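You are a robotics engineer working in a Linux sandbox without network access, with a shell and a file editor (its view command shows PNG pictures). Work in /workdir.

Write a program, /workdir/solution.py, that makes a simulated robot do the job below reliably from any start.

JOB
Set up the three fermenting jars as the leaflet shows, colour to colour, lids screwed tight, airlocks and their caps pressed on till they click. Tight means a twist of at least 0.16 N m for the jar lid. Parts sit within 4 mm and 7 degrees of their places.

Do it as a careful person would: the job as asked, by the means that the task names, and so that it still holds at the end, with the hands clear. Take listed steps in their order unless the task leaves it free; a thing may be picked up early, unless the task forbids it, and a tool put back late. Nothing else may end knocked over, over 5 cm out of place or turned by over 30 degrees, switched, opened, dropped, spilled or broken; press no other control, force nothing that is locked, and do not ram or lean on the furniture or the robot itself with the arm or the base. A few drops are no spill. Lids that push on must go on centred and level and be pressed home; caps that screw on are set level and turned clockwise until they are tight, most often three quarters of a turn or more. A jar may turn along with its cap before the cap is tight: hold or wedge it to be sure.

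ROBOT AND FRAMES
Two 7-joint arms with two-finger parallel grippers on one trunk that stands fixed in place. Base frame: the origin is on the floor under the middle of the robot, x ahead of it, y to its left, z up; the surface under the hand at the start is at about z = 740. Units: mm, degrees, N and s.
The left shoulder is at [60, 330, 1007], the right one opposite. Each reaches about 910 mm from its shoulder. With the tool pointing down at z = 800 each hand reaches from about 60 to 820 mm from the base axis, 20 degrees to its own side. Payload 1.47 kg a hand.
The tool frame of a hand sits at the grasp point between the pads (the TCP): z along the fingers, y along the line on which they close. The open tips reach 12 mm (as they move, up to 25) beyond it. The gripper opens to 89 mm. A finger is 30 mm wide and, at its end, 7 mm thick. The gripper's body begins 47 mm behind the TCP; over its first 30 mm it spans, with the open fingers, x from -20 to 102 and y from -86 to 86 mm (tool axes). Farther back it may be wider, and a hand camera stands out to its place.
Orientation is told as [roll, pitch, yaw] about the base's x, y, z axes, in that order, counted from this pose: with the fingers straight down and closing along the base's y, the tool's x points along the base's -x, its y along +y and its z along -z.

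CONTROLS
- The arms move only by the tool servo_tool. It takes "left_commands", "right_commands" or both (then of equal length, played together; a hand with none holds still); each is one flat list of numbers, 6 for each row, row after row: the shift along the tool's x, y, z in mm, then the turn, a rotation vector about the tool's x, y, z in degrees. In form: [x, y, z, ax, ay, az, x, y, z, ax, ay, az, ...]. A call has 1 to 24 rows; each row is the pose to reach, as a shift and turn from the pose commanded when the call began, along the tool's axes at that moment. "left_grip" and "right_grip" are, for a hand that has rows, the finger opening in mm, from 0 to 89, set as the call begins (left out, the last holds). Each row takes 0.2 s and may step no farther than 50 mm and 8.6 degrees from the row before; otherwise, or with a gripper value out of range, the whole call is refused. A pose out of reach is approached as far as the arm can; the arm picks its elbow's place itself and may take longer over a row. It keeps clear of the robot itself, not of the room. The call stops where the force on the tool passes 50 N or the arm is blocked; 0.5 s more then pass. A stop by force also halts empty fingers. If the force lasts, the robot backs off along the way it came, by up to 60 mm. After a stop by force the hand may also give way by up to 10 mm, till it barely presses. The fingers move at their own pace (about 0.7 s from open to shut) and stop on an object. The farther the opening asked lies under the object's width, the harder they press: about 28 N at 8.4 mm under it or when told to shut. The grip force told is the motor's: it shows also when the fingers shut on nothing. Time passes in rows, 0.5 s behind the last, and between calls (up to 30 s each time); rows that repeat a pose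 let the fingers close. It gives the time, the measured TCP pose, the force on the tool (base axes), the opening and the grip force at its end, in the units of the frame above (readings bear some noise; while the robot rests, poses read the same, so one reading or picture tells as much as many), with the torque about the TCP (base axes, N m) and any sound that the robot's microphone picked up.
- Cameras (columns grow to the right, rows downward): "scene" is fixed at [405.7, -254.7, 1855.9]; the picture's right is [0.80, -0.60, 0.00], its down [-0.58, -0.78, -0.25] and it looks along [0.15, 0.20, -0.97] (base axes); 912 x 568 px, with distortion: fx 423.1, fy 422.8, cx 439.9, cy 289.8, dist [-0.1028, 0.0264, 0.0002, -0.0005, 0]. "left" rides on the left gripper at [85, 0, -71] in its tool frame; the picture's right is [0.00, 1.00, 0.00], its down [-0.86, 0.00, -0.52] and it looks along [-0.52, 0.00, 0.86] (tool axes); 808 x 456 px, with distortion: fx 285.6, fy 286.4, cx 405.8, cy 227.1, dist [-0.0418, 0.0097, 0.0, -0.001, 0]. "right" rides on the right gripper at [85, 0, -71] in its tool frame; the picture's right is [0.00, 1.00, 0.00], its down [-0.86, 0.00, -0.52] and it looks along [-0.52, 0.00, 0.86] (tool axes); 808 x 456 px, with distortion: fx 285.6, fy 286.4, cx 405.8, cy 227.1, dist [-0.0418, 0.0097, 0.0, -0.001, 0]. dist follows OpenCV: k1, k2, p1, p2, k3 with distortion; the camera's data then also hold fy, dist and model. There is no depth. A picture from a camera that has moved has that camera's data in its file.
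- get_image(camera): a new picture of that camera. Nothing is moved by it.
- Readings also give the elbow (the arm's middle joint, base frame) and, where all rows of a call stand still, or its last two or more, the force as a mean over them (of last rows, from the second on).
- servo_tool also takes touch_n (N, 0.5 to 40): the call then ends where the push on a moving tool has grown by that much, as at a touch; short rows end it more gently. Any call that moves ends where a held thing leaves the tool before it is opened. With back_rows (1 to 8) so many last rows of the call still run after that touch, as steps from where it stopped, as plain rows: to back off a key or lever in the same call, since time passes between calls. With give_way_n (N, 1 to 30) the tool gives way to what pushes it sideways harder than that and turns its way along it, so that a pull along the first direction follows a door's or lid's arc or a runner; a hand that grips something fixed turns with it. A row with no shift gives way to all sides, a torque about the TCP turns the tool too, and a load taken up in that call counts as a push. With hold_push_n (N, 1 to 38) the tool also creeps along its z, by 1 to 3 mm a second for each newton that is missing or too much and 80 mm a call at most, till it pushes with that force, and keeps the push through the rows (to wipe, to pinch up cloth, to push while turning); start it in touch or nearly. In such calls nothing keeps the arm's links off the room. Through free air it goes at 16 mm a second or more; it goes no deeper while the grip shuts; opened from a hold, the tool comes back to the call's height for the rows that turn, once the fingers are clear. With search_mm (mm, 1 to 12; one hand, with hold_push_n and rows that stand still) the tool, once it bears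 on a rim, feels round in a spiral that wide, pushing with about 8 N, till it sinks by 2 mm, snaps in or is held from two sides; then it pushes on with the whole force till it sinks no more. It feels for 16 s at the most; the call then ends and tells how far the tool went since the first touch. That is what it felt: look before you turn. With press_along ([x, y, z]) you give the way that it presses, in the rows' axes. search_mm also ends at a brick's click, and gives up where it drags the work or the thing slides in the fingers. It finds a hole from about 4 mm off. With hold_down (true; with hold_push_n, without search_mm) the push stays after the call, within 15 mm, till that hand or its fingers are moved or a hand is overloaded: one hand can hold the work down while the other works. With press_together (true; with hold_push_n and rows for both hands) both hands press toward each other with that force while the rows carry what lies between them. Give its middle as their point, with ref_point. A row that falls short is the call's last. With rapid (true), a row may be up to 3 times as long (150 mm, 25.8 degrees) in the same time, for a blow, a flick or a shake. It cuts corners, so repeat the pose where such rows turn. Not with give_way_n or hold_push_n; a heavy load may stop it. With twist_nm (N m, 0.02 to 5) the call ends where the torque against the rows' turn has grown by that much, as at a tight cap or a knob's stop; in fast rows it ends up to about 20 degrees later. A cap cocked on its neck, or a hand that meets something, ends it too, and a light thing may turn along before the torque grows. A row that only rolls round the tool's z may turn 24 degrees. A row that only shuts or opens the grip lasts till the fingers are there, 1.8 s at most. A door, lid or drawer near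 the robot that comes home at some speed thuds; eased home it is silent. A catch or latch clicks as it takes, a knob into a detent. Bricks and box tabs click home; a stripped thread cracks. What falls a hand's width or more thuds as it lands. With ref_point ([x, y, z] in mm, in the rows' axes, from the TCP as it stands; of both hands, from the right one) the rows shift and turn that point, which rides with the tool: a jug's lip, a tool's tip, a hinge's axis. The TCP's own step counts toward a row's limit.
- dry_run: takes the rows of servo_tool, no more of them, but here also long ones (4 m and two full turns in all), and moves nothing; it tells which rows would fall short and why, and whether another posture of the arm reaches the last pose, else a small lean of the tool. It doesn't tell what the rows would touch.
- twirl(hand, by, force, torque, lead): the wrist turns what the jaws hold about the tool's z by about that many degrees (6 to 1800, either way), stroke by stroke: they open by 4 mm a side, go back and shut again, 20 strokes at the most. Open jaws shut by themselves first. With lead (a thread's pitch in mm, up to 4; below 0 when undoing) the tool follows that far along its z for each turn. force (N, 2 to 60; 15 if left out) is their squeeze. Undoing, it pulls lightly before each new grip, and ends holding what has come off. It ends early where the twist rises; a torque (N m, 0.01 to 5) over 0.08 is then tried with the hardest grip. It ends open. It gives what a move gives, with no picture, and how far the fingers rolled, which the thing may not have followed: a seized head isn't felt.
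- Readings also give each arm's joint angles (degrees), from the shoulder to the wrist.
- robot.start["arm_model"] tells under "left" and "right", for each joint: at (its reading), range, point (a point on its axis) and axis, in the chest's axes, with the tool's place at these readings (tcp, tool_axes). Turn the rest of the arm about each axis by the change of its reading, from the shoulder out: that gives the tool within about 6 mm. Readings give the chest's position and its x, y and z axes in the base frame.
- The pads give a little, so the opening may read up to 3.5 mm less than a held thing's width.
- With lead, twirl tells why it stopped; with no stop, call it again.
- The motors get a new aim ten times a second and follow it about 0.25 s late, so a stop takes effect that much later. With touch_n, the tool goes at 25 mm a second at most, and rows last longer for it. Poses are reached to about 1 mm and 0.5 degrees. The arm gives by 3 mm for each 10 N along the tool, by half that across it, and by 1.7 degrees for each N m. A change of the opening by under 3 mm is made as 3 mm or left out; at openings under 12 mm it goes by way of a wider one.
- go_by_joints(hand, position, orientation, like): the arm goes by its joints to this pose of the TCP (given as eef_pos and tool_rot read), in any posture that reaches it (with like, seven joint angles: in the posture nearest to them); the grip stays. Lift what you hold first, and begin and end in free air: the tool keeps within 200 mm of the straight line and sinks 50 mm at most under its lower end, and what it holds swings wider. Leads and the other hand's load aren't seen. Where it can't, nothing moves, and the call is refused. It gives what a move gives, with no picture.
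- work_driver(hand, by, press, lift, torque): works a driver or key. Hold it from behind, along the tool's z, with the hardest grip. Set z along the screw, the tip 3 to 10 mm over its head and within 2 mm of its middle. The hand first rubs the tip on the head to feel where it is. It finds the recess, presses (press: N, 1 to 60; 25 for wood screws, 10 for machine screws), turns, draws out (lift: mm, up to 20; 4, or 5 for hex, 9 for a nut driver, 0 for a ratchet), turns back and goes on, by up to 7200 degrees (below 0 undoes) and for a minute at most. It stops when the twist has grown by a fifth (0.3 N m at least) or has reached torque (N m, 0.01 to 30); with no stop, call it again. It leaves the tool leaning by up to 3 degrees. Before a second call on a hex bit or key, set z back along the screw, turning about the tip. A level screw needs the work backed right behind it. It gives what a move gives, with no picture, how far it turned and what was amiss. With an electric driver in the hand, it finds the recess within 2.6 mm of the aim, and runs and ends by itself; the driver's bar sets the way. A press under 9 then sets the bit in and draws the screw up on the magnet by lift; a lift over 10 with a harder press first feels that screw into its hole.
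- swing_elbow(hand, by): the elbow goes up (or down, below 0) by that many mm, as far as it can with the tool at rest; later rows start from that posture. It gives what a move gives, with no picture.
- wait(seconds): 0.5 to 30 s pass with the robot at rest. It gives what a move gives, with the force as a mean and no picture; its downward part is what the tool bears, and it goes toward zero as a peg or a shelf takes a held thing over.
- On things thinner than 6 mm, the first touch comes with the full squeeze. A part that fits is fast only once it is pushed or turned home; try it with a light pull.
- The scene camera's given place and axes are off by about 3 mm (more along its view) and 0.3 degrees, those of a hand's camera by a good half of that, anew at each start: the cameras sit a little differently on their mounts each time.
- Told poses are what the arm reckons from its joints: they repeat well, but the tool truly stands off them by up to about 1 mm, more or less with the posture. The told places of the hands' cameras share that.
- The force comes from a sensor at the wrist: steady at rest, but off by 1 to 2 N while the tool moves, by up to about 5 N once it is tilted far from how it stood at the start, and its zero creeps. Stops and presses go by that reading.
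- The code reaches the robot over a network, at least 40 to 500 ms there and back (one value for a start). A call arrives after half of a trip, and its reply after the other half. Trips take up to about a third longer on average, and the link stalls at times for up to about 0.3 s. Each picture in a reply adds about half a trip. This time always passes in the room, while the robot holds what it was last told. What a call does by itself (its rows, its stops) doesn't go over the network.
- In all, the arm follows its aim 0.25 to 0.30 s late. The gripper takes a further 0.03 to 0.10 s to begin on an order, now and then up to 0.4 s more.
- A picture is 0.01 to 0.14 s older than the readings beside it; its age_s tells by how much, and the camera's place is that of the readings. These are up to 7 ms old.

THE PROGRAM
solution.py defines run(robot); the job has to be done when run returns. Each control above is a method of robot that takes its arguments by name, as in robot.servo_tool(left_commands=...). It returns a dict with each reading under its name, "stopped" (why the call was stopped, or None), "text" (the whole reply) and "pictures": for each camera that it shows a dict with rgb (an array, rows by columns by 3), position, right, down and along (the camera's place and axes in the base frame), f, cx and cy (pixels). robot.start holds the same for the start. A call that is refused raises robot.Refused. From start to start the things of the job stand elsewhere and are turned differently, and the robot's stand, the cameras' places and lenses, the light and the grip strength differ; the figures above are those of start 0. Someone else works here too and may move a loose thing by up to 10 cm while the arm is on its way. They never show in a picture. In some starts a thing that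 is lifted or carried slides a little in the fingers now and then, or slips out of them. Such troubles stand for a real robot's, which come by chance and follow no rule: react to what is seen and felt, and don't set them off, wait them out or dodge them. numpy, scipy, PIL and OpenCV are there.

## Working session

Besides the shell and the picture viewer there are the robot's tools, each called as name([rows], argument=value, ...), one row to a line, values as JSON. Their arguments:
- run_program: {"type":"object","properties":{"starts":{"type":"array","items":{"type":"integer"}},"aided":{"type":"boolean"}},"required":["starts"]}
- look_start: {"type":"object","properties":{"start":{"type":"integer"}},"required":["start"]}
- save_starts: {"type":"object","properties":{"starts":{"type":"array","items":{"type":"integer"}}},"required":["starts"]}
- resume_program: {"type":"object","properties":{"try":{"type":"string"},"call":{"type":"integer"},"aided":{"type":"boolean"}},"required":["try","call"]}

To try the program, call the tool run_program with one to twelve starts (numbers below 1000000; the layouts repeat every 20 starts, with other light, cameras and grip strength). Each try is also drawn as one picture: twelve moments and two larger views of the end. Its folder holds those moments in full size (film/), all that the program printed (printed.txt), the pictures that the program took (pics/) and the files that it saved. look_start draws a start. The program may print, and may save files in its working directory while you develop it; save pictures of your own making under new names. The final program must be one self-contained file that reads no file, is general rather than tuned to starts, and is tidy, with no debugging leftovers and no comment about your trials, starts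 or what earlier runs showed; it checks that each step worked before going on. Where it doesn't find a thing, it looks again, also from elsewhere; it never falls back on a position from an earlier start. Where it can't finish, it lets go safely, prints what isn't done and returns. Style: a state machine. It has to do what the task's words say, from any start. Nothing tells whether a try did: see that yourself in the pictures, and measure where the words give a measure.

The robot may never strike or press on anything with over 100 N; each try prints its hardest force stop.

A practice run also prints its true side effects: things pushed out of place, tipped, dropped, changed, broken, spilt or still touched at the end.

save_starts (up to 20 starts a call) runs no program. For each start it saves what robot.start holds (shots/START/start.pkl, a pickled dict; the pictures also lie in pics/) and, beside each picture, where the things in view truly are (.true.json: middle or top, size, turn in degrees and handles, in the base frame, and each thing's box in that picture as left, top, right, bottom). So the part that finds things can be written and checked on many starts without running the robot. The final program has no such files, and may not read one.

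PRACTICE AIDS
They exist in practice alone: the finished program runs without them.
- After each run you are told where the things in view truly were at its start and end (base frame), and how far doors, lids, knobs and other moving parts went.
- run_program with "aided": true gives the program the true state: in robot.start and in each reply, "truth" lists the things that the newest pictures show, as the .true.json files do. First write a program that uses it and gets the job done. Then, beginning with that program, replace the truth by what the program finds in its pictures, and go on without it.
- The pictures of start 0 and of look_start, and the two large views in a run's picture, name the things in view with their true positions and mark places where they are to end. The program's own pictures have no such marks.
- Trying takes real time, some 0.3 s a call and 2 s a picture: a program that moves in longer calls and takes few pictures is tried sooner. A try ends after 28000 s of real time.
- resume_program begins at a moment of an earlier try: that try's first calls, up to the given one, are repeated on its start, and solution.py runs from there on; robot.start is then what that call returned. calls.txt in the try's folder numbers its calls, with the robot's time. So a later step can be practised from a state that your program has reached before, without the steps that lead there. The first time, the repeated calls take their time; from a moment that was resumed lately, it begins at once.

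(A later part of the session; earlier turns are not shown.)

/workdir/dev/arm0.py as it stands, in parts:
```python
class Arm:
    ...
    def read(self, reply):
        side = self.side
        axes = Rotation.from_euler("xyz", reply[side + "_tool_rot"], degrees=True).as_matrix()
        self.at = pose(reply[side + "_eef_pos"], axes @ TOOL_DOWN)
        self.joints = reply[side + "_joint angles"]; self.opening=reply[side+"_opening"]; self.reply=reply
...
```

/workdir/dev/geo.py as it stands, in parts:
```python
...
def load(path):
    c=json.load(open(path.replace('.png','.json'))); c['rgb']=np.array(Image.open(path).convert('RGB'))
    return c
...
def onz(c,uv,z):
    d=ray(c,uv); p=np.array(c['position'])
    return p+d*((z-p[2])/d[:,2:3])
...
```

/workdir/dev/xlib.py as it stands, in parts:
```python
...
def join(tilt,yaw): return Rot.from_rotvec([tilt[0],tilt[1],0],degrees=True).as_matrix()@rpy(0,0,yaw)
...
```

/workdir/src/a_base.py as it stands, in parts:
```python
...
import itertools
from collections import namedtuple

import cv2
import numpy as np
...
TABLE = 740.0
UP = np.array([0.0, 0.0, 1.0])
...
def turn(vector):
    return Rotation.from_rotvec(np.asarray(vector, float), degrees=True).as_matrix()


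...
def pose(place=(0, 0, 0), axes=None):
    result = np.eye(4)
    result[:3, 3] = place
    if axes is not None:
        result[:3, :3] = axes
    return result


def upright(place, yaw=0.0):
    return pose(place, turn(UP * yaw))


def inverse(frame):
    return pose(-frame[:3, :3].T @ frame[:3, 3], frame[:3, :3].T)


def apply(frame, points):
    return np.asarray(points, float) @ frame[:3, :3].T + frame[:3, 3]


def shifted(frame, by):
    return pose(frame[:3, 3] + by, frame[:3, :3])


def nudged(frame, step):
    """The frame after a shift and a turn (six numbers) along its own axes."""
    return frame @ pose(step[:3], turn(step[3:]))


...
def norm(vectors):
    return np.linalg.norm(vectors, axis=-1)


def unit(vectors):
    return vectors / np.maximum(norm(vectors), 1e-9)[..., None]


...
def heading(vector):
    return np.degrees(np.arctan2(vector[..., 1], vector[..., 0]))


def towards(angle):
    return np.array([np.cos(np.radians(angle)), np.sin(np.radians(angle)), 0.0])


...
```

View /tmp/s.png

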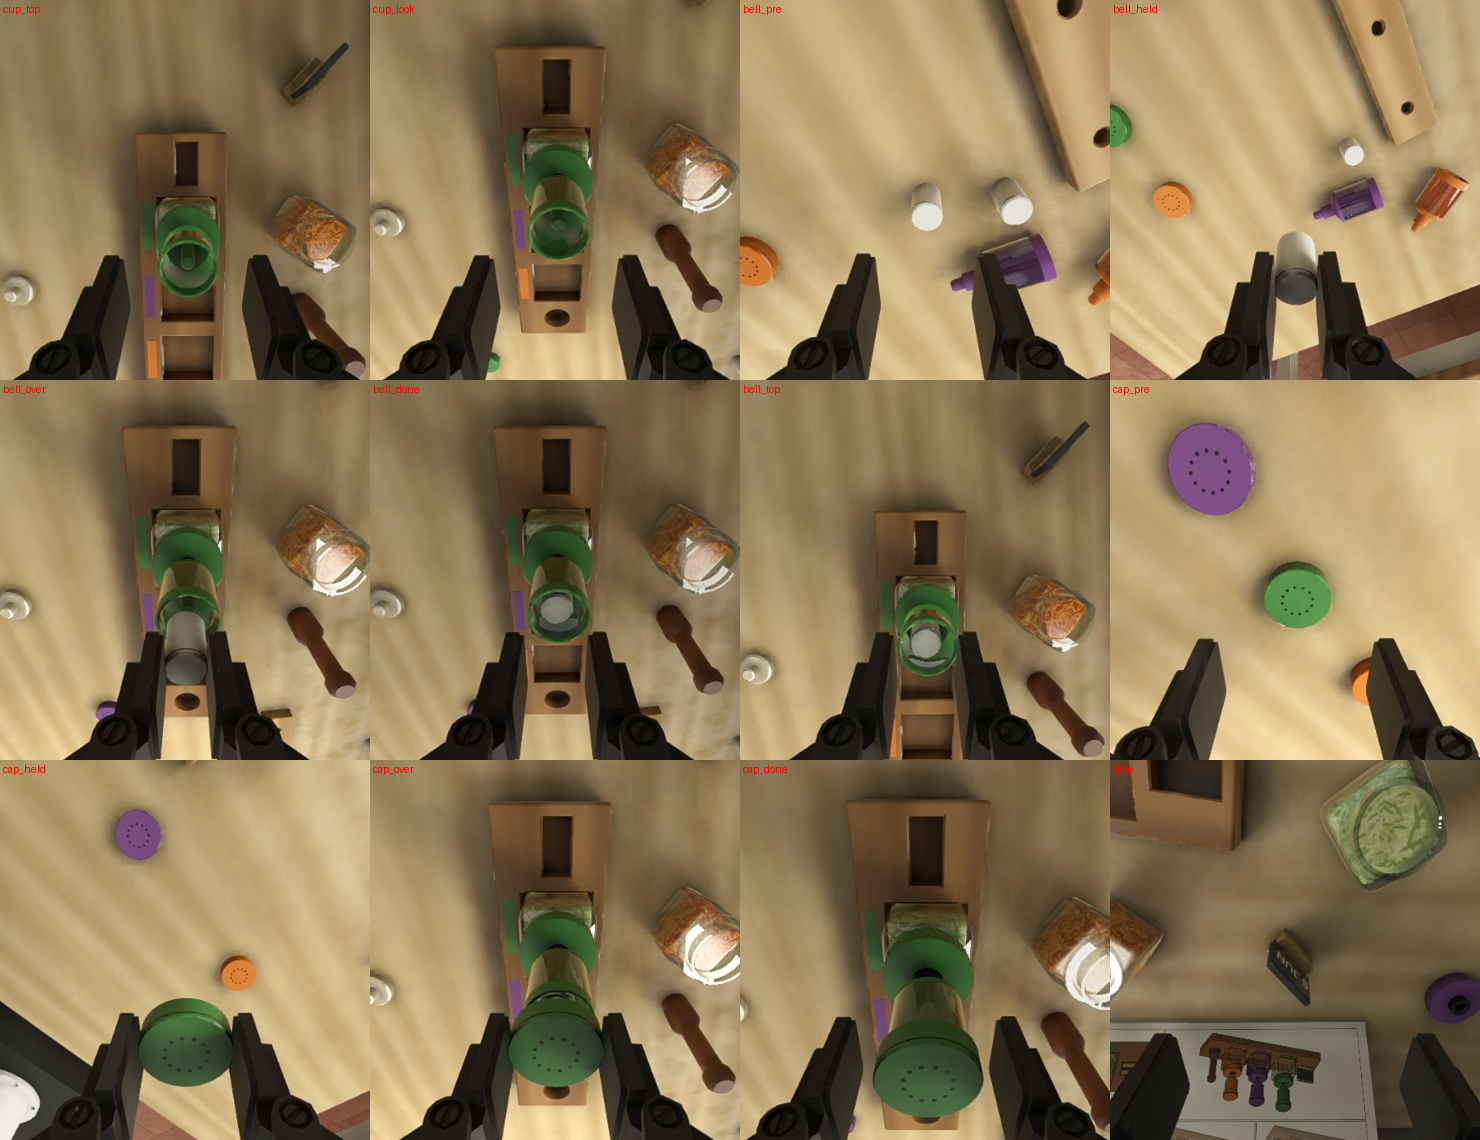

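```bash
cd /workdir; cat > src/b_shapes.py <<'E'


# ---------------------------------------------------------------- shapes

# A solid is a rectangle (core: its half sizes) widened by a radius that varies with the height.
Solid = namedtuple("Solid", "profile core centre glass")


def turned(*profile, glass=False):
    return Solid(np.array(profile, float), np.zeros(2), np.zeros(2), glass)


def block(size, low, high, corner=0.5, centre=(0, 0), glass=False):
    return Solid(np.array([(corner, low), (corner, high)], float), np.array(size) / 2 - corner,
                 np.array(centre, float), glass)


def circle(radius, height, centre=(0, 0)):
    return Solid(np.array([(radius, height)], float), np.zeros(2), np.array(centre, float), False)


def oblong(size, height, centre=(0, 0)):
    return Solid(np.array([(0.5, height)]), np.array(size) / 2 - 0.5, np.array(centre, float), False)


def dots(radius, height, count=6):
    return [radius * towards(angle) + UP * height for angle in np.arange(count) * 360 / count]


def rims(solid, spacing):
    """Points and tangents along the level edges of a solid."""
    for radius, height in solid.profile:
        middle = np.r_[solid.centre, height]
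        core = np.r_[solid.core, 0]
        count = 4 * int(np.clip(round(1.6 * radius / spacing), 1 if core.any() else 3, 10))
        for angle in (np.arange(count if radius > 2 else 0) + 0.5) * 360 / count:
            out = towards(angle)
            yield middle + np.sign(out) * core + radius * out, np.cross(UP, out)
        for angle in (0, 90, 180, 270):
            out, along = towards(angle), towards(angle + 90)
            half = abs(along @ core)
            count = int(2 * half / spacing + 0.5)
            for share in (np.arange(count) + 0.5) / max(count, 1) * 2 - 1:
                yield middle + out * (abs(out @ core) + radius) + along * half * share, along


def flanks(solid, eye, spacing):
    """Points and tangents along the sides of a solid's silhouette, as seen from the eye."""
    corners = list(itertools.product((-1, 1), repeat=2)) if solid.core.any() else [(0, 0)]
    for (low_radius, low), (high_radius, high) in zip(solid.profile, solid.profile[1:]):
        count = int((high - low) / spacing + 0.5)
        shares = (np.arange(count)[:, None] + 0.5) / max(count, 1)
        for corner in corners if count else ():
            middle = np.r_[solid.centre + solid.core * corner, 0]
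            radius = low_radius + (high_radius - low_radius) * (eye[2] - low) / (high - low)
            distance = norm((eye - middle)[:2])
            for side in (-1, 1) if abs(radius) < distance else ():
                out = towards(heading(eye - middle) + side * np.degrees(np.arccos(radius / distance)))
                if np.all(out[:2] * corner >= 0):
                    start = middle + low_radius * out + UP * low
                    line = middle + high_radius * out + UP * high - start
                    yield start + shares * line, np.tile(unit(line), (count, 1))


class Shape:
    """Solids, further edges on them (marks), coloured spots and the ways they rest on a table.

    The first of the spots is the one by which the thing is sought. The period is the smallest
    turn about its own z after which it looks the same, 0 for round things.
    """

    def __init__(self, solids, spots, marks=(), rests=(np.eye(4),), period=0, spacing=4.0):
        self.solids, self.rests, self.period, self.spacing = solids, rests, period, spacing
        self.spots = [(colour, np.array(points, float)) for colour, points in spots]
        edges = [edge for solid in (*solids, *marks) for edge in rims(solid, spacing)]
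        self.points, self.tangents = np.array(edges).transpose(1, 0, 2)
        self.middle = (self.points.min(0) + self.points.max(0)) / 2
        self.size = norm(self.points - self.middle).max()

    def edges(self, eye):
        sides = [side for solid in self.solids for side in flanks(solid, eye, self.spacing)]
        return [np.concatenate(parts) for parts in zip((self.points, self.tangents), *sides)]

    def hides(self, points):
        hidden = np.zeros(points.shape[:-1], bool)
        height = points[..., 2]
        for solid in self.solids:
            if not solid.glass:
                radii, heights = solid.profile.T
                out = (np.abs(points[..., :2] - solid.centre) - solid.core).clip(0)
                hidden |= ((norm(out) < np.interp(height, heights, radii) - 0.3)
                           & (height > heights[0] + 0.1) & (height < heights[-1] - 0.1))
        return hidden

    def distance(self, points):
        """How far points lie outside the shape; below zero within it."""
        distance = np.inf
        for solid in self.solids:
            radii, heights = solid.profile.T
            out = norm((np.abs(points[..., :2] - solid.centre) - solid.core).clip(0)) - radii.max()
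            over = np.maximum(heights[0] - points[..., 2], points[..., 2] - heights[-1])
            own = np.hypot(out.clip(0), over.clip(0)) + np.minimum(np.maximum(out, over), 0)
            distance = np.minimum(distance, own)
        return distance


def lying(height, back=0.0, tilt=90.0):
    return pose((-back, 0, height), turn((0, tilt, 0)))


COLOURS = ("green", "purple", "orange")
FILLINGS = {"green": "cabbage", "purple": "beetroot", "orange": "carrot"}
POCKETS = {"green": -76.0, "purple": 0.0, "orange": 76.0}
SLOT, HOLE = -138.0, 136.5

STAND = Shape(
    [block((336, 89), 0, 30, centre=(0, -4.5))],
    [(colour, [(POCKETS[colour] + x, -40, 30) for x in (-16, 0, 16)])
     for colour in ("purple", "green", "orange")]
    + [("brown", [(x, y, 30) for x in (-160, -114, 114, 160) for y in (-35, 28)])],
    [*(oblong((59, 59), 30, (x, 0)) for x in POCKETS.values()),
     *(oblong((48, 10), 30, (x, -40)) for x in POCKETS.values()),
     oblong((43, 23), 30, (SLOT, 0)), circle(16.5, 30, (HOLE, 0))],
    period=360, spacing=8)
RACK = Shape(
    [block((194, 44), 0, 16)], [("shade", [(0, 0, 14), (-70, 0, 14), (70, 0, 14)])],
    [circle(6, 16, (x, 0)) for x in (-70, 0, 70)], period=180, spacing=7)
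LEAFLET = Shape(
    [block((420, 2), 0, 300)],
    [("paper", [(x, 0, z) for x in np.linspace(-195, 195, 7) for z in np.linspace(15, 285, 5)])],
    rests=[pose((0, 0, 2), turn((-30, 0, 0)))], period=360, spacing=12)
WEIGHT = Shape(
    [turned((18, 0), (18, 9.5)), turned((7, 9.5), (7, 24))],
    [("stone", dots(12, 10) + [(0, 0, 24)])], spacing=3)
BELL = Shape([turned((9.5, 0), (9.5, 31))], [("white", dots(5, 31))], spacing=3)
SLATE = Shape(
    [block((40, 20), 0, 20), block((46, 5), 20, 60)],
    [("black", [(x, 0, z) for x in (-15, 0, 15) for z in (30, 54)])], period=180)
TAMPER = Shape(
    [turned((15, 0), (15, 37), (9, 46)), turned((9, 46), (9, 97)),
     turned((9, 97), (12, 103), (12, 109), (7.5, 117))],
    [("walnut", [(0, 0, z) for z in (10, 30, 55, 80, 105)])], spacing=5)


def jar_shape(colour):
    return Shape(
        [block((50, 50), 3, 47, 5), block((56, 56), 0, 60, 8, glass=True),
         turned((23, 60), (23, 76), glass=True)],
        [(FILLINGS[colour], dots(16, 25) + dots(16, 42))], period=90, spacing=5)


def lid_shape(colour):
    return Shape([turned((26, 0), (26, 14.5)), turned((9, 14.5), (9, 23))],
                 [(colour, dots(19, 14.5, 8)), ("black", [(0, 0, 20)])], [circle(5, 23)])


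def cup_shape(colour):
    return Shape(
        [turned((4.5, 0), (4.5, 10)), turned((7, 10), (7, 22)),
         turned((7, 22), (17, 27), (17, 72))],
        [(colour, [(0, 0, z) for z in (5, 15, 26, 36, 46, 56, 68)])],
        rests=[lying(17, 36)], spacing=3)


def cap_shape(colour):
    return Shape([turned((20, 0), (20, 12))], [(colour, dots(14, 12) + [(0, 0, 12)])], spacing=3)


class Thing:
    def __init__(self, name, shape):
        self.name, self.shape = name, shape
        self.pose = None

    @property
    def middle(self):
        return apply(self.pose, self.shape.middle)

    def distance(self, points):
        return self.shape.distance(apply(inverse(self.pose), points))


# ---------------------------------------------------------------- the hand

def fingertip(opening):
    """How far the fingers reach beyond the TCP."""
    return np.sqrt(55 ** 2 - (opening - 17) ** 2 / 4) - 29.8


def prism(across, corners):
    """The corners (2 x 2 x 2 x 3) of a piece with four given corners in the tool's y and z."""
    return np.array([[(x, *corner) for corner in corners] for x in across], float).reshape(2, 2, 2, 3)


def box(across, along, deep):
    return prism(across, itertools.product(along, deep))


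def finger_pieces(opening):
    half, tip = opening / 2, fingertip(opening)
    elbow = (57 + opening / 3, -28 - opening * 0.42)
    pieces = [box((-15, 15), (half, half + 7), (tip - 13, tip)),
              box((-15, 15), (half, half + 13), (tip - 37, tip - 13)),
              box((-12, 12), (half + 2, half + 20), (tip - 58, tip - 37)),
              prism((-10, 10), [(half + 6, tip - 50), (half + 20, tip - 38), (15, -80), elbow])]
    return pieces + [piece * (1, -1, 1) for piece in pieces]


BODY_PIECES = [box((-22, 33), (-38, 38), (-65, -45)), box((-38, 38), (-56, 56), (-150, -65)),
               box((-57, -30), (-18, 18), (-115, -78)), box((33, 113), (-16, 16), (-100, -62))]


def skin(piece, spacing):
    """Points all over the surface of a piece."""
    shares = [np.linspace(0, 1, 2 + int(norm(np.diff(piece, axis=axis)).max() / spacing))
              for axis in range(3)]
    weights = [np.stack([1 - share, share], 1) for share in shares]
    lattice = np.einsum("ia,jb,kc,abcd->ijkd", *weights, piece)
    outer = np.ones(lattice.shape[:3], bool)
    outer[1:-1, 1:-1, 1:-1] = False
    return lattice[outer]
E
cat > src/c_vision.py <<'E'


# ---------------------------------------------------------------- pictures

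# Colours relative to the table's: a stretch in log(red / green) and log(blue / green), how far
# a colour may lie from it, and the range of its log brightness.
PALETTE = {
    "green": ((-0.68, -0.33), (-0.38, -0.05), 0.12, (-1.6, 0.3)),
    "purple": ((0.32, 0.85), (0.12, 0.60), 0.11, (-1.6, 0.3)),
    "orange": ((0.50, -0.62), (0.24, -0.22), 0.09, (-0.9, 0.4)),
    "cabbage": ((-0.23, -0.22), (-0.15, 0.00), 0.05, (-0.7, 0.5)),
    "beetroot": ((0.15, 0.22), (0.90, 0.60), 0.13, (-1.8, -0.25)),
    "carrot": ((0.15, -0.12), (0.42, -0.60), 0.10, (-0.9, 0.3)),
    "brown": ((0.11, -0.04), (0.20, -0.18), 0.05, (-0.8, 0.1)),
    "walnut": ((0.26, -0.03), (0.40, -0.22), 0.08, (-1.6, -0.5)),
    "stone": ((-0.06, 0.11), (-0.10, 0.18), 0.035, (-0.5, 0.5)),
    "white": ((-0.11, 0.23), (-0.15, 0.29), 0.04, (0.05, 1.0)),
    "paper": ((-0.08, 0.17), (-0.15, 0.28), 0.05, (-0.7, 0.8)),
    "black": ((-0.12, 0.25), (0.00, 0.05), 0.18, (-4.0, -0.6)),
    "shade": ((0.00, 0.00), (0.25, -0.25), 0.20, (-4.0, -0.6)),
}
SIGHT_STEPS = np.cumsum(np.linspace(1.2, 12, 26))
ON_TABLE = np.array([8, 8, 0.01, 0.01, 0.01, 15])
FREE = np.array([4, 4, 4, 5, 5, 10])
MOUNT_SLACK = np.array([1.5, 1.5, 1.5, 0.2, 0.2, 0.2])


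def sample(image, pixels):
    """The image at pixels (rows x columns x 2), interpolated."""
    return cv2.remap(image, pixels.astype(np.float32), None, cv2.INTER_LINEAR)


class Camera:
    """What has been learnt about a camera: how it sits on its mount, and the table's colour."""

    def __init__(self):
        self.error = np.zeros(6)
        self.table_colours = []


class Shot:
    """A picture from a hand's camera."""

    def __init__(self, picture, camera, opening):
        self.camera, self.picture = camera, picture
        left, _, right = np.linalg.svd(np.array([picture[k] for k in ("right", "down", "along")]).T)
        self.told = pose(picture["position"], left @ right)
        self.rgb = cv2.GaussianBlur(picture["rgb"].astype(np.float32), (0, 0), 0.7)
        self.tones = self.rgb @ np.float32([[0.3, 0.8, 0.4], [0.5, -0.8, 0.4], [0.2, 0, -0.8]])
        self.recalibrate()
        self.clear = self.mask_hand(opening)
        self.note_table()
        self.likeness = {}

    def recalibrate(self):
        self.pose = nudged(self.told, self.camera.error)
        self.place = self.pose[:3, 3]

    def through_lens(self, local):
        picture = self.picture
        k1, k2, p1, p2, k3 = picture["dist"]
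        depth = np.maximum(local[..., 2], 0.35 * norm(local) + 1e-6)
        x, y = local[..., 0] / depth, local[..., 1] / depth
        square = x * x + y * y
        scale = 1 + square * (k1 + square * (k2 + square * k3))
        return np.stack(
            [picture["cx"] + picture["f"] * (x * scale + 2 * p1 * x * y + p2 * (square + 2 * x * x)),
             picture["cy"] + picture["fy"] * (y * scale + p1 * (square + 2 * y * y) + 2 * p2 * x * y)],
            -1)

    def project(self, points):
        return self.through_lens((points - self.place) @ self.pose[:3, :3])

    def slopes(self, points):
        """How the pixels of points move with them (points x 2 x 3)."""
        moved = self.project(points[:, None] + 0.1 * np.eye(3)) - self.project(points)[:, None]
        return 10 * moved.transpose(0, 2, 1)

    def mask_hand(self, opening):
        mask = np.zeros(self.rgb.shape[:2], np.uint8)
        mask[3:-24, 3:-3] = 1
        for piece in finger_pieces(opening):
            pixels = self.through_lens(apply(inverse(CAMERA_MOUNT), skin(piece, 30)))
            cv2.fillConvexPoly(mask, cv2.convexHull(pixels.round().astype(np.int32)), 0)
        return cv2.erode(mask, np.ones((7, 7), np.uint8)).astype(bool)

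    def at(self, image, pixels):
        """The image at the nearest pixels; those outside count as its border."""
        columns = pixels[..., 0].round().clip(0, image.shape[1] - 1).astype(int)
        rows = pixels[..., 1].round().clip(0, image.shape[0] - 1).astype(int)
        return image[rows, columns]

    def note_table(self):
        pixels = self.project(table_grid((300, 800), (-450, 450), 10).reshape(-1, 3))
        colours = self.at(self.rgb, pixels[self.at(self.clear, pixels)])
        if len(colours) > 600:
            self.camera.table_colours.append(np.median(colours, 0))

    @cached_property
    def shades(self):
        """Each pixel's colour and brightness, relative to the table around it."""
        logs = np.log((self.rgb + 6) / (np.median(self.camera.table_colours, 0) + 6))
        red, blue, bright = logs[..., 0] - logs[..., 1], logs[..., 2] - logs[..., 1], logs.mean(2)
        table = ((np.hypot(red, blue) < 0.08) & self.clear).astype(np.float32)[::4, ::4]
        around = (cv2.GaussianBlur(bright[::4, ::4] * table, (0, 0), 10)
                  / (cv2.GaussianBlur(table, (0, 0), 10) + 0.01))
        return red, blue, bright - cv2.resize(around, bright.shape[::-1])

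    def colour(self, name):
        """How much each pixel looks like a colour of the palette, from 0 to 1."""
        if name not in self.likeness:
            start, end, width, (dark, light) = PALETTE[name]
            red, blue, bright = self.shades
            red, blue, line = red - start[0], blue - start[1], np.subtract(end, start)
            share = ((red * line[0] + blue * line[1]) / (line @ line)).clip(0, 1)
            off = ((red - share * line[0]) ** 2 + (blue - share * line[1]) ** 2) / width ** 2
            off += ((bright - bright.clip(dark, light)) / 0.15) ** 2
            self.likeness[name] = (np.exp(-off / 2) * self.clear).astype(np.float16)
        return self.likeness[name]

    @cached_property
    def grain(self):
        """The direction of the edges near each pixel as a doubled angle, by their strength."""
        sharp = self.tones - cv2.GaussianBlur(self.tones, (0, 0), 3)
        across, down = (cv2.Sobel(sharp, cv2.CV_32F, *order) / 8 for order in ((1, 0), (0, 1)))
        xx, yy, xy = (across * across).sum(2), (down * down).sum(2), (across * down).sum(2)
        xx, yy, xy = (cv2.GaussianBlur(part, (0, 0), 1.0) for part in (xx, yy, xy))
        grain = np.stack([xx - yy, 2 * xy], 2) / (xx + yy + 4)[..., None]
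        return cv2.GaussianBlur(grain, (0, 0), 0.8) * self.clear[..., None]

    def find_edges(self, pixels, normals, reach):
        """How far along each normal the nearest clear edge lies (pixels), and its strength."""
        steps = np.arange(-2 * reach - 3, 2 * reach + 3.5) / 2
        tones = sample(self.tones, pixels[:, None] + normals[:, None] * steps[:, None])
        change, steps = norm(tones[:, 2:] - tones[:, :-2]), steps[2:-2]
        before, middle, after = change[:, :-2], change[:, 1:-1], change[:, 2:]
        strength = np.where((middle >= before) & (middle >= after), middle ** 2 / (middle ** 2 + 25), 0)
        best = np.argmax(strength * middle ** 0.5 * np.exp(-(steps / reach) ** 2), 1)
        chosen = np.arange(len(pixels)), best
        fine = (after - before) / np.maximum(4 * middle - 2 * (before + after), 1e-6)
        return steps[best] + 0.5 * fine[chosen].clip(-0.5, 0.5), strength[chosen]


def table_grid(xs, ys, spacing, height=TABLE):
    return np.stack(np.meshgrid(np.arange(*xs, spacing), np.arange(*ys, spacing), [height],
                                indexing="ij"), -1)[:, :, 0].astype(float)


# ---------------------------------------------------------------- matching shapes to pictures

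Outline = namedtuple("Outline", "points pixels normals share")


def in_sight(shot, points, others):
    """Which points neither the hand nor one of the other things hides."""
    seen = shot.at(shot.clear, shot.project(points))
    rays = unit(shot.place - points)
    for other in others:
        offsets = other.middle - points
        along = np.sum(offsets * rays, 1)
        near = seen & (norm(offsets - along.clip(0)[:, None] * rays) < other.shape.size)
        if near.any():
            spread = along[near, None] + np.linspace(-1, 1, 24) * other.shape.size
            steps = np.hstack([np.tile(SIGHT_STEPS[:8], (near.sum(), 1)), spread.clip(2)])
            probes = points[near, None] + rays[near, None] * steps[..., None]
            seen[near] = ~other.shape.hides(apply(inverse(other.pose), probes)).any(1)
    return seen


def outline(shot, shape, frame, others=()):
    """The edges that a shape shows in a picture, and what share of them isn't hidden."""
    eye = apply(inverse(frame), shot.place)
    points, tangents = shape.edges(eye)
    facing = ~shape.hides(points[:, None] + unit(eye - points)[:, None] * SIGHT_STEPS[:, None]).any(1)
    points, tangents = apply(frame, points[facing]), tangents[facing] @ frame[:3, :3].T
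    seen = in_sight(shot, points, others)
    points, tangents = points[seen], tangents[seen]
    pixels = shot.project(points)
    along = unit(shot.project(points + 0.2 * tangents) - pixels)
    return Outline(points, pixels, along[:, ::-1] * (1, -1), seen.mean())


def worth(shot, shape, frame, others=()):
    """How good a look a picture gives of a shape: whole and near is best."""
    middle = apply(frame, shape.middle)
    points = apply(frame, shape.points[::max(1, len(shape.points) // 24)])
    return in_sight(shot, points, others).mean() ** 2 / max(norm(middle - shot.place), 200) ** 2


def best_shots(shots, shape, frame, others, count):
    values = np.array([worth(shot, shape, frame, others) for shot in shots])
    return [shots[i] for i in np.argsort(-values)[:count] if values[i] > 0.2 * values.max()]


def scores(shots, shape, frame, others, shifts=np.zeros((1, 3))):
    """How well edges and colours match, from 0 to 1, for a shape shifted in a number of ways."""
    edges, colours, count, spots = 0.0, 0.0, 20.0, 1.0
    for shot in shots:
        line = outline(shot, shape, frame, others)
        pixels = line.pixels + np.einsum("pij,sj->spi", shot.slopes(line.points), shifts)
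        x, y = line.normals.T
        edges += np.einsum("spi,pi->s", shot.at(shot.grain, pixels), np.c_[x * x - y * y, 2 * x * y])
        count += len(x)
        for colour, points in shape.spots:
            points = apply(frame, points)
            points = points[in_sight(shot, points, others)]
            colours += shot.at(shot.colour(colour), shot.project(points + shifts[:, None])).sum(1)
            spots += len(points)
    return np.maximum(edges / count, 0) * np.sqrt(colours / spots + 0.02)


def adjust(looks, others, cameras=(), axes=np.eye(3), reaches=(5, 3, 2, 1.5, 1.5)):
    """Moves things, and the given cameras on their mounts, till the edges fit the pictures.

    A look is a thing, its shots and how far it may shift and turn along the given axes.
    """
    slack = np.concatenate([look[2] for look in looks] + [MOUNT_SLACK] * len(cameras))
    total = np.concatenate([np.zeros(6 * len(looks))] + [camera.error for camera in cameras])
    for reach in reaches:
        normal, pull = np.diag(1 / slack ** 2), -total / slack ** 2
        for index, (thing, shots, _) in enumerate(looks):
            for shot in shots:
                line = outline(shot, thing.shape, thing.pose, [o for o in others if o is not thing])
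                if len(line.points) < 6:
                    continue
                offsets, strength = shot.find_edges(line.pixels, line.normals, reach)
                weights = strength / (1 + (2.5 * offsets / reach) ** 2) / (0.5 * reach) ** 2
                slopes = np.einsum("pi,pij->pj", line.normals, shot.slopes(line.points))
                rows = leverage(line.points, slopes, thing.middle, axes)
                columns = 6 * index + np.arange(6)
                if shot.camera in cameras:
                    rows = np.c_[rows, -leverage(line.points, slopes, shot.place, shot.pose[:3, :3])]
                    columns = np.r_[columns, 6 * (len(looks) + cameras.index(shot.camera)) + np.arange(6)]
                normal[np.ix_(columns, columns)] += (rows.T * weights) @ rows
                pull[columns] += rows.T @ (weights * offsets)
        steps = np.linalg.solve(normal, pull)
        total += steps
        for (thing, _, _), step in zip(looks, steps.reshape(-1, 6)):
            about = pose(thing.middle, axes)
            thing.pose = nudged(about, step) @ inverse(about) @ thing.pose
        for camera, error in zip(cameras, total[6 * len(looks):].reshape(-1, 6)):
            camera.error = error.copy()
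        for shot in {shot for look in looks for shot in look[1]}:
            shot.recalibrate()


def leverage(points, slopes, centre, axes):
    return np.c_[slopes @ axes, np.radians(np.cross(points - centre, slopes)) @ axes]


def seeds(shots, shape, rest, centre, radius, others, count):
    """The places near a centre where the first spot of a shape shows best."""
    colour, points = shape.spots[0]
    points = apply(rest, points)
    spread = np.clip(norm((points - points.mean(0))[:, :2]).mean() * 0.5, 3, 8)
    xs = max(centre[0] - radius, 200), min(centre[0] + radius, 1080)
    grid = table_grid(xs, (centre[1] - radius, centre[1] + radius), 4, TABLE + points[:, 2].mean())
    total, weight = np.zeros(grid.shape[:2]), np.full(grid.shape[:2], 0.3)
    for shot in shots:
        pixels = shot.project(grid)
        near = shot.at(shot.clear, pixels) * (350 / norm(grid - shot.place).clip(300)) ** 3
        total += near * shot.at(shot.colour(colour), pixels)
        weight += near
    share = (total / weight).astype(np.float32)
    peaks = cv2.GaussianBlur(share, (0, 0), spread / 4) - 0.6 * cv2.GaussianBlur(share, (0, 0), 6)
    for other in others:
        peaks[other.distance(grid) < 2] = 0
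    found = []
    while len(found) < count and peaks.max() > 0.06:
        found.append(grid[np.unravel_index(peaks.argmax(), peaks.shape)])
        peaks[norm(grid - found[-1]) < 22] = 0
    return found


def match(shots, shape, rest, spot, others, radius=10.0, spacing=2.5):
    """The best pose, and its score, of a resting shape whose first spot lies near a place."""
    anchor = apply(rest, shape.spots[0][1]).mean(0) * (1, 1, 0)
    period = shape.period if abs(rest[2, 2]) > 0.99 else 360
    count = max(1, int(np.radians(period) * min(shape.size, 200) / (3 * spacing)))
    frames = [upright((*spot[:2], TABLE), yaw) @ shifted(rest, -anchor)
              for yaw in np.arange(count) * period / count]
    shots = best_shots(shots, shape, frames[0], others, 3)
    if not shots:
        return 0.0, frames[0]
    frames.sort(key=lambda frame: -colour_share(shots, shape, frame))
    shifts = table_grid((-radius, radius + 1), (-radius, radius + 1), spacing, 0).reshape(-1, 3)
    table = np.array([scores(shots, shape, frame, others, shifts) for frame in frames[:16]])
    turn_index, shift_index = np.unravel_index(table.argmax(), table.shape)
    trial = Thing("trial", shape)
    trial.pose = shifted(frames[turn_index], shifts[shift_index])
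    adjust([(trial, shots, ON_TABLE)], others)
    return scores(shots, shape, trial.pose, others)[0], trial.pose


def colour_share(shots, shape, frame):
    return sum(shot.at(shot.colour(colour), shot.project(apply(frame, points))).sum(dtype=float)
               for shot in shots for colour, points in shape.spots)
E
python - <<'E'
import re
s=open('/workdir/src/a_base.py').read()
s=s.replace("from collections import namedtuple\n","from collections import namedtuple\nfrom functools import cached_property\n")
open('/workdir/src/a_base.py','w').write(s)
import pickle,numpy as np
exec(s)
for k in (0,1,2):
  d=pickle.load(open(f'/workdir/runs/010_start{k}/shots.pkl','rb'))
  for q in d['shots'][2:14:3]:
    p=q['pic']; T=pose(p['position'],np.array([p['right'],p['down'],p['along']]).T); M=inverse(q['at'])@T; print(q['side'],M[:3,3].round(2),M[:3,2].round(4),M[:3,0].round(4),p['right'],p['position'],p['age_s'],p['f'],p['cx'])
E
```

```text
left [ 85.62   0.38 -70.15] [-5.189e-01 -6.000e-04  8.549e-01] [-1.7e-03  1.0e+00 -3.0e-04] [-1.      0.0017 -0.0014] [ 680.   244.5 1070.4] 0.026 285.6 405.8
left [ 8.45e+01 -8.00e-02 -7.02e+01] [-5.162e-01  2.000e-04  8.565e-01] [-0.0014  1.     -0.0011] [ 1.     -0.0014  0.0028] [ 679.8  414.8 1069.8] 0.016 285.6 405.8
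left [ 85.65   0.28 -70.2 ] [-0.5175 -0.0018  0.8557] [-0.001   0.9999  0.0015] [-0.5643 -0.8255 -0.0015] [677.1 -88.9 970.2] 0.022 285.6 405.8
right [ 85.18   0.1  -69.65] [-5.153e-01 -5.000e-04  8.570e-01] [-0.0011  1.      0.    ] [ 1.     -0.0046 -0.    ] [ 620.5    4.9 1069. ] 0.025 285.6 405.8
left [ 85.86   0.17 -70.2 ] [-5.164e-01  5.000e-04  8.564e-01] [-6.0e-04  1.0e+00 -1.1e-03] [-1.      0.0023  0.0028] [ 680.4  243.3 1069.7] 0.043 285.6 405.8
left [ 84.78  -0.35 -70.35] [-5.174e-01 -3.000e-04  8.557e-01] [6.e-04 1.e+00 7.e-04] [ 1.0e+00 -1.1e-03 -7.0e-04] [ 679.9  414.6 1070.3] 0.03 285.6 405.8
left [ 85.17   0.75 -70.1 ] [-5.167e-01 -4.000e-04  8.561e-01] [-1.5e-03  1.0e+00 -6.0e-04] [-0.6318 -0.7751  0.0023] [ 638.2 -139.8  970.6] 0.029 285.6 405.8
right [ 85.3   -0.12 -69.8 ] [-5.174e-01 -6.000e-04  8.558e-01] [-7.e-04  1.e+00  3.e-04] [ 1.     -0.0042 -0.002 ] [ 620.2    5.3 1069.7] 0.028 285.6 405.8
left [ 8.592e+01  6.000e-02 -7.005e+01] [-5.169e-01 -8.000e-04  8.561e-01] [2.e-04 1.e+00 1.e-03] [-1.0e+00 -2.0e-04 -4.5e-03] [ 679.6  244.6 1070.2] 0.047 285.6 405.8
left [ 84.55   0.11 -70.21] [-0.5179  0.0019  0.8555] [ 0.0013  1.     -0.0015] [ 1.     -0.0022  0.0015] [ 680.7  414.2 1070.5] 0.031 285.6 405.8
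left [ 85.77   0.35 -70.55] [-5.163e-01 -4.000e-04  8.564e-01] [0.001 1.    0.001] [-6.710e-01 -7.415e-01  7.000e-04] [ 612.3 -170.5  970.4] 0.047 285.6 405.8
right [ 84.74  -0.12 -69.8 ] [-0.517   0.0017  0.856 ] [ 0.0013  1.     -0.0012] [ 1.0e+00 -2.2e-03 -5.0e-04] [ 621.3    3.9 1071.2] 0.025 285.6 405.8
```

```bash
cd /workdir; python - <<'E'
s=open('src/b_shapes.py').read()
s=s.replace('''def fingertip(opening):''','''CAMERA_MOUNT = pose((85, 0, -70.5), turn((0, -31.1, 0)) @ turn((0, 0, 90)))


def fingertip(opening):''')
open('src/b_shapes.py','w').write(s)
E
cat > src/d_world.py <<'E'


# ---------------------------------------------------------------- what is where

FOUND = 0.2


class World:
    """The things on the table, as far as they have been found."""

    def __init__(self):
        self.leaflet, self.rack = Thing("leaflet", LEAFLET), Thing("rack", RACK)
        self.stand = Thing("stand", STAND)
        self.jars = [Thing(FILLINGS[c] + " jar", jar_shape(c)) for c in COLOURS]
        self.weights = [Thing("weight", WEIGHT) for _ in COLOURS]
        self.lids = [Thing(c + " lid", lid_shape(c)) for c in COLOURS]
        self.cups = [Thing(c + " airlock", cup_shape(c)) for c in COLOURS]
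        self.bells = [Thing("bell", BELL) for _ in COLOURS]
        self.caps = [Thing(c + " cap", cap_shape(c)) for c in COLOURS]
        self.slate, self.tamper = Thing("slate", SLATE), Thing("tamper", TAMPER)
        self.parts = [*self.jars, *self.weights, *self.lids, *self.cups, *self.bells, *self.caps,
                      self.slate, self.tamper]
        self.things = [self.leaflet, self.stand, self.rack, *self.parts]

    def known(self, *besides):
        return [thing for thing in self.things if thing.pose is not None and thing not in besides]

    def seek_leaflet(self, shots):
        spots = LEAFLET.spots[0][1]
        centre, yaws = np.array([700.0, 0.0]), np.arange(-130, -49, 20)
        for reach, spacing in (((320, 560), 30), ((40, 40), 6)):
            places = table_grid(*np.c_[centre - reach, centre + reach], spacing).reshape(-1, 3)
            shares = []
            for yaw in yaws:
                points = places[:, None] + apply(upright(0, yaw) @ LEAFLET.rests[0], spots)
                pixels = [(shot, shot.project(points)) for shot in shots]
                paper = sum(shot.at(shot.colour("paper"), at).astype(float) for shot, at in pixels)
                seen = sum(shot.at(shot.clear, at).astype(int) for shot, at in pixels)
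                shares.append((paper / (seen + 0.5)).mean(1))
            best_yaw, best_place = np.unravel_index(np.argmax(shares), np.shape(shares))
            centre, yaw = places[best_place, :2], yaws[best_yaw]
            yaws = yaw + np.arange(-12, 13, 3)
        self.leaflet.pose = upright((*centre, TABLE), yaw) @ LEAFLET.rests[0]
        adjust([(self.leaflet, shots, ON_TABLE * 3)], [], reaches=(14, 10, 7, 5, 3, 2))
        if np.max(shares) < 0.2:
            self.leaflet.pose = None

    def seek(self, things, shots, centre=(640, 0), radius=800):
        """Gives the things the best free places near the centre that the shots show for them."""
        for thing in things:
            thing.pose = None
        others, offers = self.known(), []
        for shape, count in Counter(thing.shape for thing in things).items():
            for rest in shape.rests:
                for spot in seeds(shots, shape, rest, centre, radius, others, 2 * count + 3):
                    offers.append((*match(shots, shape, rest, spot, others), shape))
        self.offers = offers
        for score, frame, shape in sorted(offers, key=lambda offer: -offer[0]):
            thing = next((t for t in things if t.shape is shape and t.pose is None), None)
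            if thing and score > FOUND and self.is_free(shape, frame):
                thing.pose, thing.score = frame, score

    def is_free(self, shape, frame):
        points = apply(frame, np.vstack([(shape.points + shape.middle) / 2, shape.middle]))
        return all(other.distance(points).min() > 0 for other in self.known())

    def calibrate(self, shots):
        """Fits the things and the cameras' places on their mounts together."""
        things = self.known(self.leaflet)
        looks = [(thing, shots, ON_TABLE) for thing in things]
        adjust(looks, self.known(), list({shot.camera for shot in shots}), reaches=(3, 2, 1.5, 1.5))
E
sed -i 's/from collections import namedtuple/from collections import Counter, namedtuple/' src/a_base.py
cat > dev/vis.py <<'E'
import sys,glob,pickle,json,time
sys.path.insert(0,'/workdir/dev')
for f in sorted(glob.glob('/workdir/src/[a-d]_*.py')): exec(compile(open(f).read(),f,'exec'))
from PIL import Image
np.set_printoptions(suppress=True,linewidth=170,precision=2)
def truth(s):
    seen={}
    for c in ('scene','left','right'):
        for t in json.load(open(f'/workdir/shots/{s%20}/pics/000_{c}.true.json'))['things']: seen[(t['name'],tuple(t['centre']))]=t
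    return list(seen.values())
def draw(shot,things,s=1,box=None,others=None):
    im=shot.picture['rgb'].copy()
    im[~shot.clear]=im[~shot.clear]//2+np.uint8([60,0,0])
    x0,y0,x1,y1=box or (0,0,808,456)
    im=cv2.resize(im[y0:y1,x0:x1],None,fx=s,fy=s,interpolation=cv2.INTER_CUBIC)
    for t in things:
        L=outline(shot,t.shape,t.pose,[o for o in (others or things) if o is not t])
        for p in L.pixels: cv2.circle(im,tuple((((p-(x0,y0)+0.5)*s-0.5)*16).round().astype(int)),12,(0,255,255),-1,cv2.LINE_AA,4)
    return im
def crop(shot,t,others,s=4,r=None):
    c=shot.project(t.middle); r=r or int(t.shape.size*286/norm(t.middle-shot.place)*1.3+4)
    x0,y0=int(max(0,c[0]-r)),int(max(0,c[1]-r))
    return draw(shot,[t],s,(x0,y0,min(808,x0+2*r),min(456,y0+2*r)),others)
def grid(ims,cols,out='/tmp/s.png'):
    h=max(i.shape[0] for i in ims); w=max(i.shape[1] for i in ims)
    W=np.zeros((h*((len(ims)+cols-1)//cols),w*cols,3),np.uint8)
    for k,i in enumerate(ims): W[k//cols*h:k//cols*h+i.shape[0],k%cols*w:k%cols*w+i.shape[1]]=i
    Image.fromarray(W).save(out)
def load_survey(s):
    d=pickle.load(open(sorted(glob.glob(f'/workdir/runs/01[01]_start{s}/shots.pkl'))[-1],'rb'))
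    cams={'left':Camera(),'right':Camera()}
    return [Shot(q['pic'],cams[q['side']],q['opening']) for q in d['shots'] if q['tag']!='start'],cams
def report(w,s):
    T=truth(s); out=[]
    for t in w.things:
        if t.pose is None: out.append(f'!!{t.name} MISSING'); continue
        c=t.middle; near=min(T,key=lambda q:norm(c[:2]-q['centre'][:2])); d=norm(c[:2]-near['centre'][:2])
        out.append(f"{t.name}:{getattr(t,'score',0):.2f}"+(f"/{d:.1f}" if d<25 else f"@{c[0]:.0f},{c[1]:.0f}"))
    for q in T:
        if min(norm(t.middle[:2]-q['centre'][:2]) for t in w.known())>4: out.append(f"!!unmatched {q['name']} {q['centre']}")
    print(s,' '.join(out))
E
cat > /tmp/t.py <<'E'
exec(open('/workdir/dev/vis.py').read())
for s in map(int,sys.argv[1:]):
    t0=time.time(); shots,cams=load_survey(s); w=World(); t1=time.time()
    w.seek_leaflet(shots); t2=time.time()
    w.seek([w.stand],shots); t3=time.time()
    w.seek([w.rack]+w.parts,shots); t4=time.time()
    w.calibrate(shots); t5=time.time()
    print(np.diff([t0,t1,t2,t3,t4,t5]),cams['left'].error,cams['right'].error,w.leaflet.pose[:3,3],heading(w.leaflet.pose[:3,0]))
    report(w,s)
    pickle.dump(([t.pose for t in w.things],cams['left'].error,cams['right'].error),open(f'/tmp/w{s}.pkl','wb'))
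grid([draw(shots[i],w.known()) for i in (1,2,5,8,9,14)],2)
E
python /tmp/t.py 0
```

```text
Traceback (most recent call last):
  File "/tmp/t.py", line 1, in <module>
    exec(open('/workdir/dev/vis.py').read())
    ~~~~^^^^^^^^^^^^^^^^^^^^^^^^^^^^^^^^^^^^
  File "<string>", line 3, in <module>
  File "/workdir/src/b_shapes.py", line 211, in <module>
    BODY_PIECES = [box((-22, 33), (-38, 38), (-65, -45)), box((-38, 38), (-56, 56), (-150, -65)),
                   ~~~^^^^^^^^^^^^^^^^^^^^^^^^^^^^^^^^^^
  File "/workdir/src/b_shapes.py", line 198, in box
    return prism(across, itertools.product(along, deep))
  File "/workdir/src/b_shapes.py", line 194, in prism
    return np.array([[(x, *corner) for corner in corners] for x in across], float).reshape(2, 2, 2, 3)
           ~~~~~~~~^^^^^^^^^^^^^^^^^^^^^^^^^^^^^^^^^^^^^^^^^^^^^^^^^^^^^^^^^^^^^^^
ValueError: setting an array element with a sequence. The requested array has an inhomogeneous shape after 1 dimensions. The detected shape was (2,) + inhomogeneous part.
```

View /tmp/s.png

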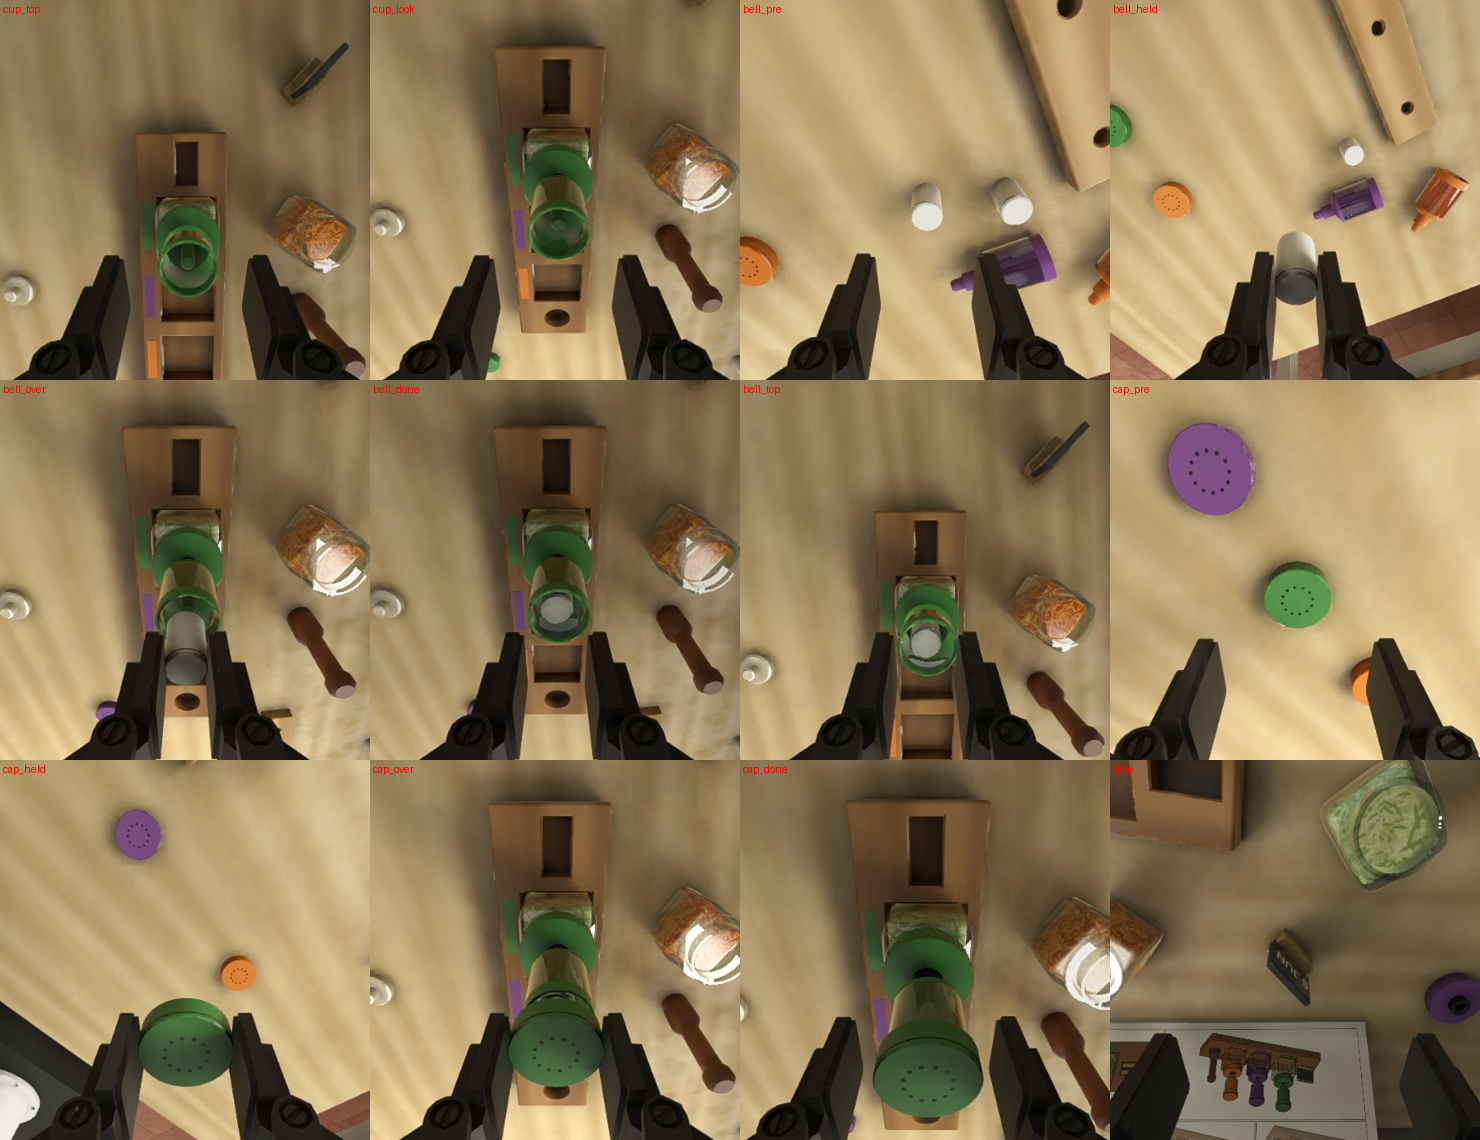

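```bash
cd /workdir; sed -i 's/return prism(across, itertools.product(along, deep))/return prism(across, list(itertools.product(along, deep)))/' src/b_shapes.py; rm /tmp/s.png; export OMP_NUM_THREADS=1; python /tmp/t.py 0
```

```text
[ 0.19  0.7   2.22 10.34  1.25] [ 0.61  0.82 -0.56 -0.08  0.03 -0.11] [0.21 1.97 0.08 0.   0.01 0.01] [860.52  10.74 742.02] -89.52725077830557
0 leaflet:0.00@936,11 !!stand MISSING !!rack MISSING cabbage jar:0.32/0.1 beetroot jar:0.36/1.1 !!carrot jar MISSING weight:0.70/0.7 weight:0.61/1.0 weight:0.51/0.5 green lid:0.62/0.6 purple lid:0.57/0.8 !!orange lid MISSING green airlock:0.44/1.0 purple airlock:0.39@636,-484 !!orange airlock MISSING bell:0.52/0.5 bell:0.50/0.8 bell:0.46/0.4 green cap:0.66/0.9 purple cap:0.67@484,-219 orange cap:0.69@471,-390 slate:0.44/1.0 tamper:0.36/0.9 !!unmatched jar stand [620.0, -50.0, 755.0] !!unmatched carrot jar [758.0, -1.0, 778.0]
```

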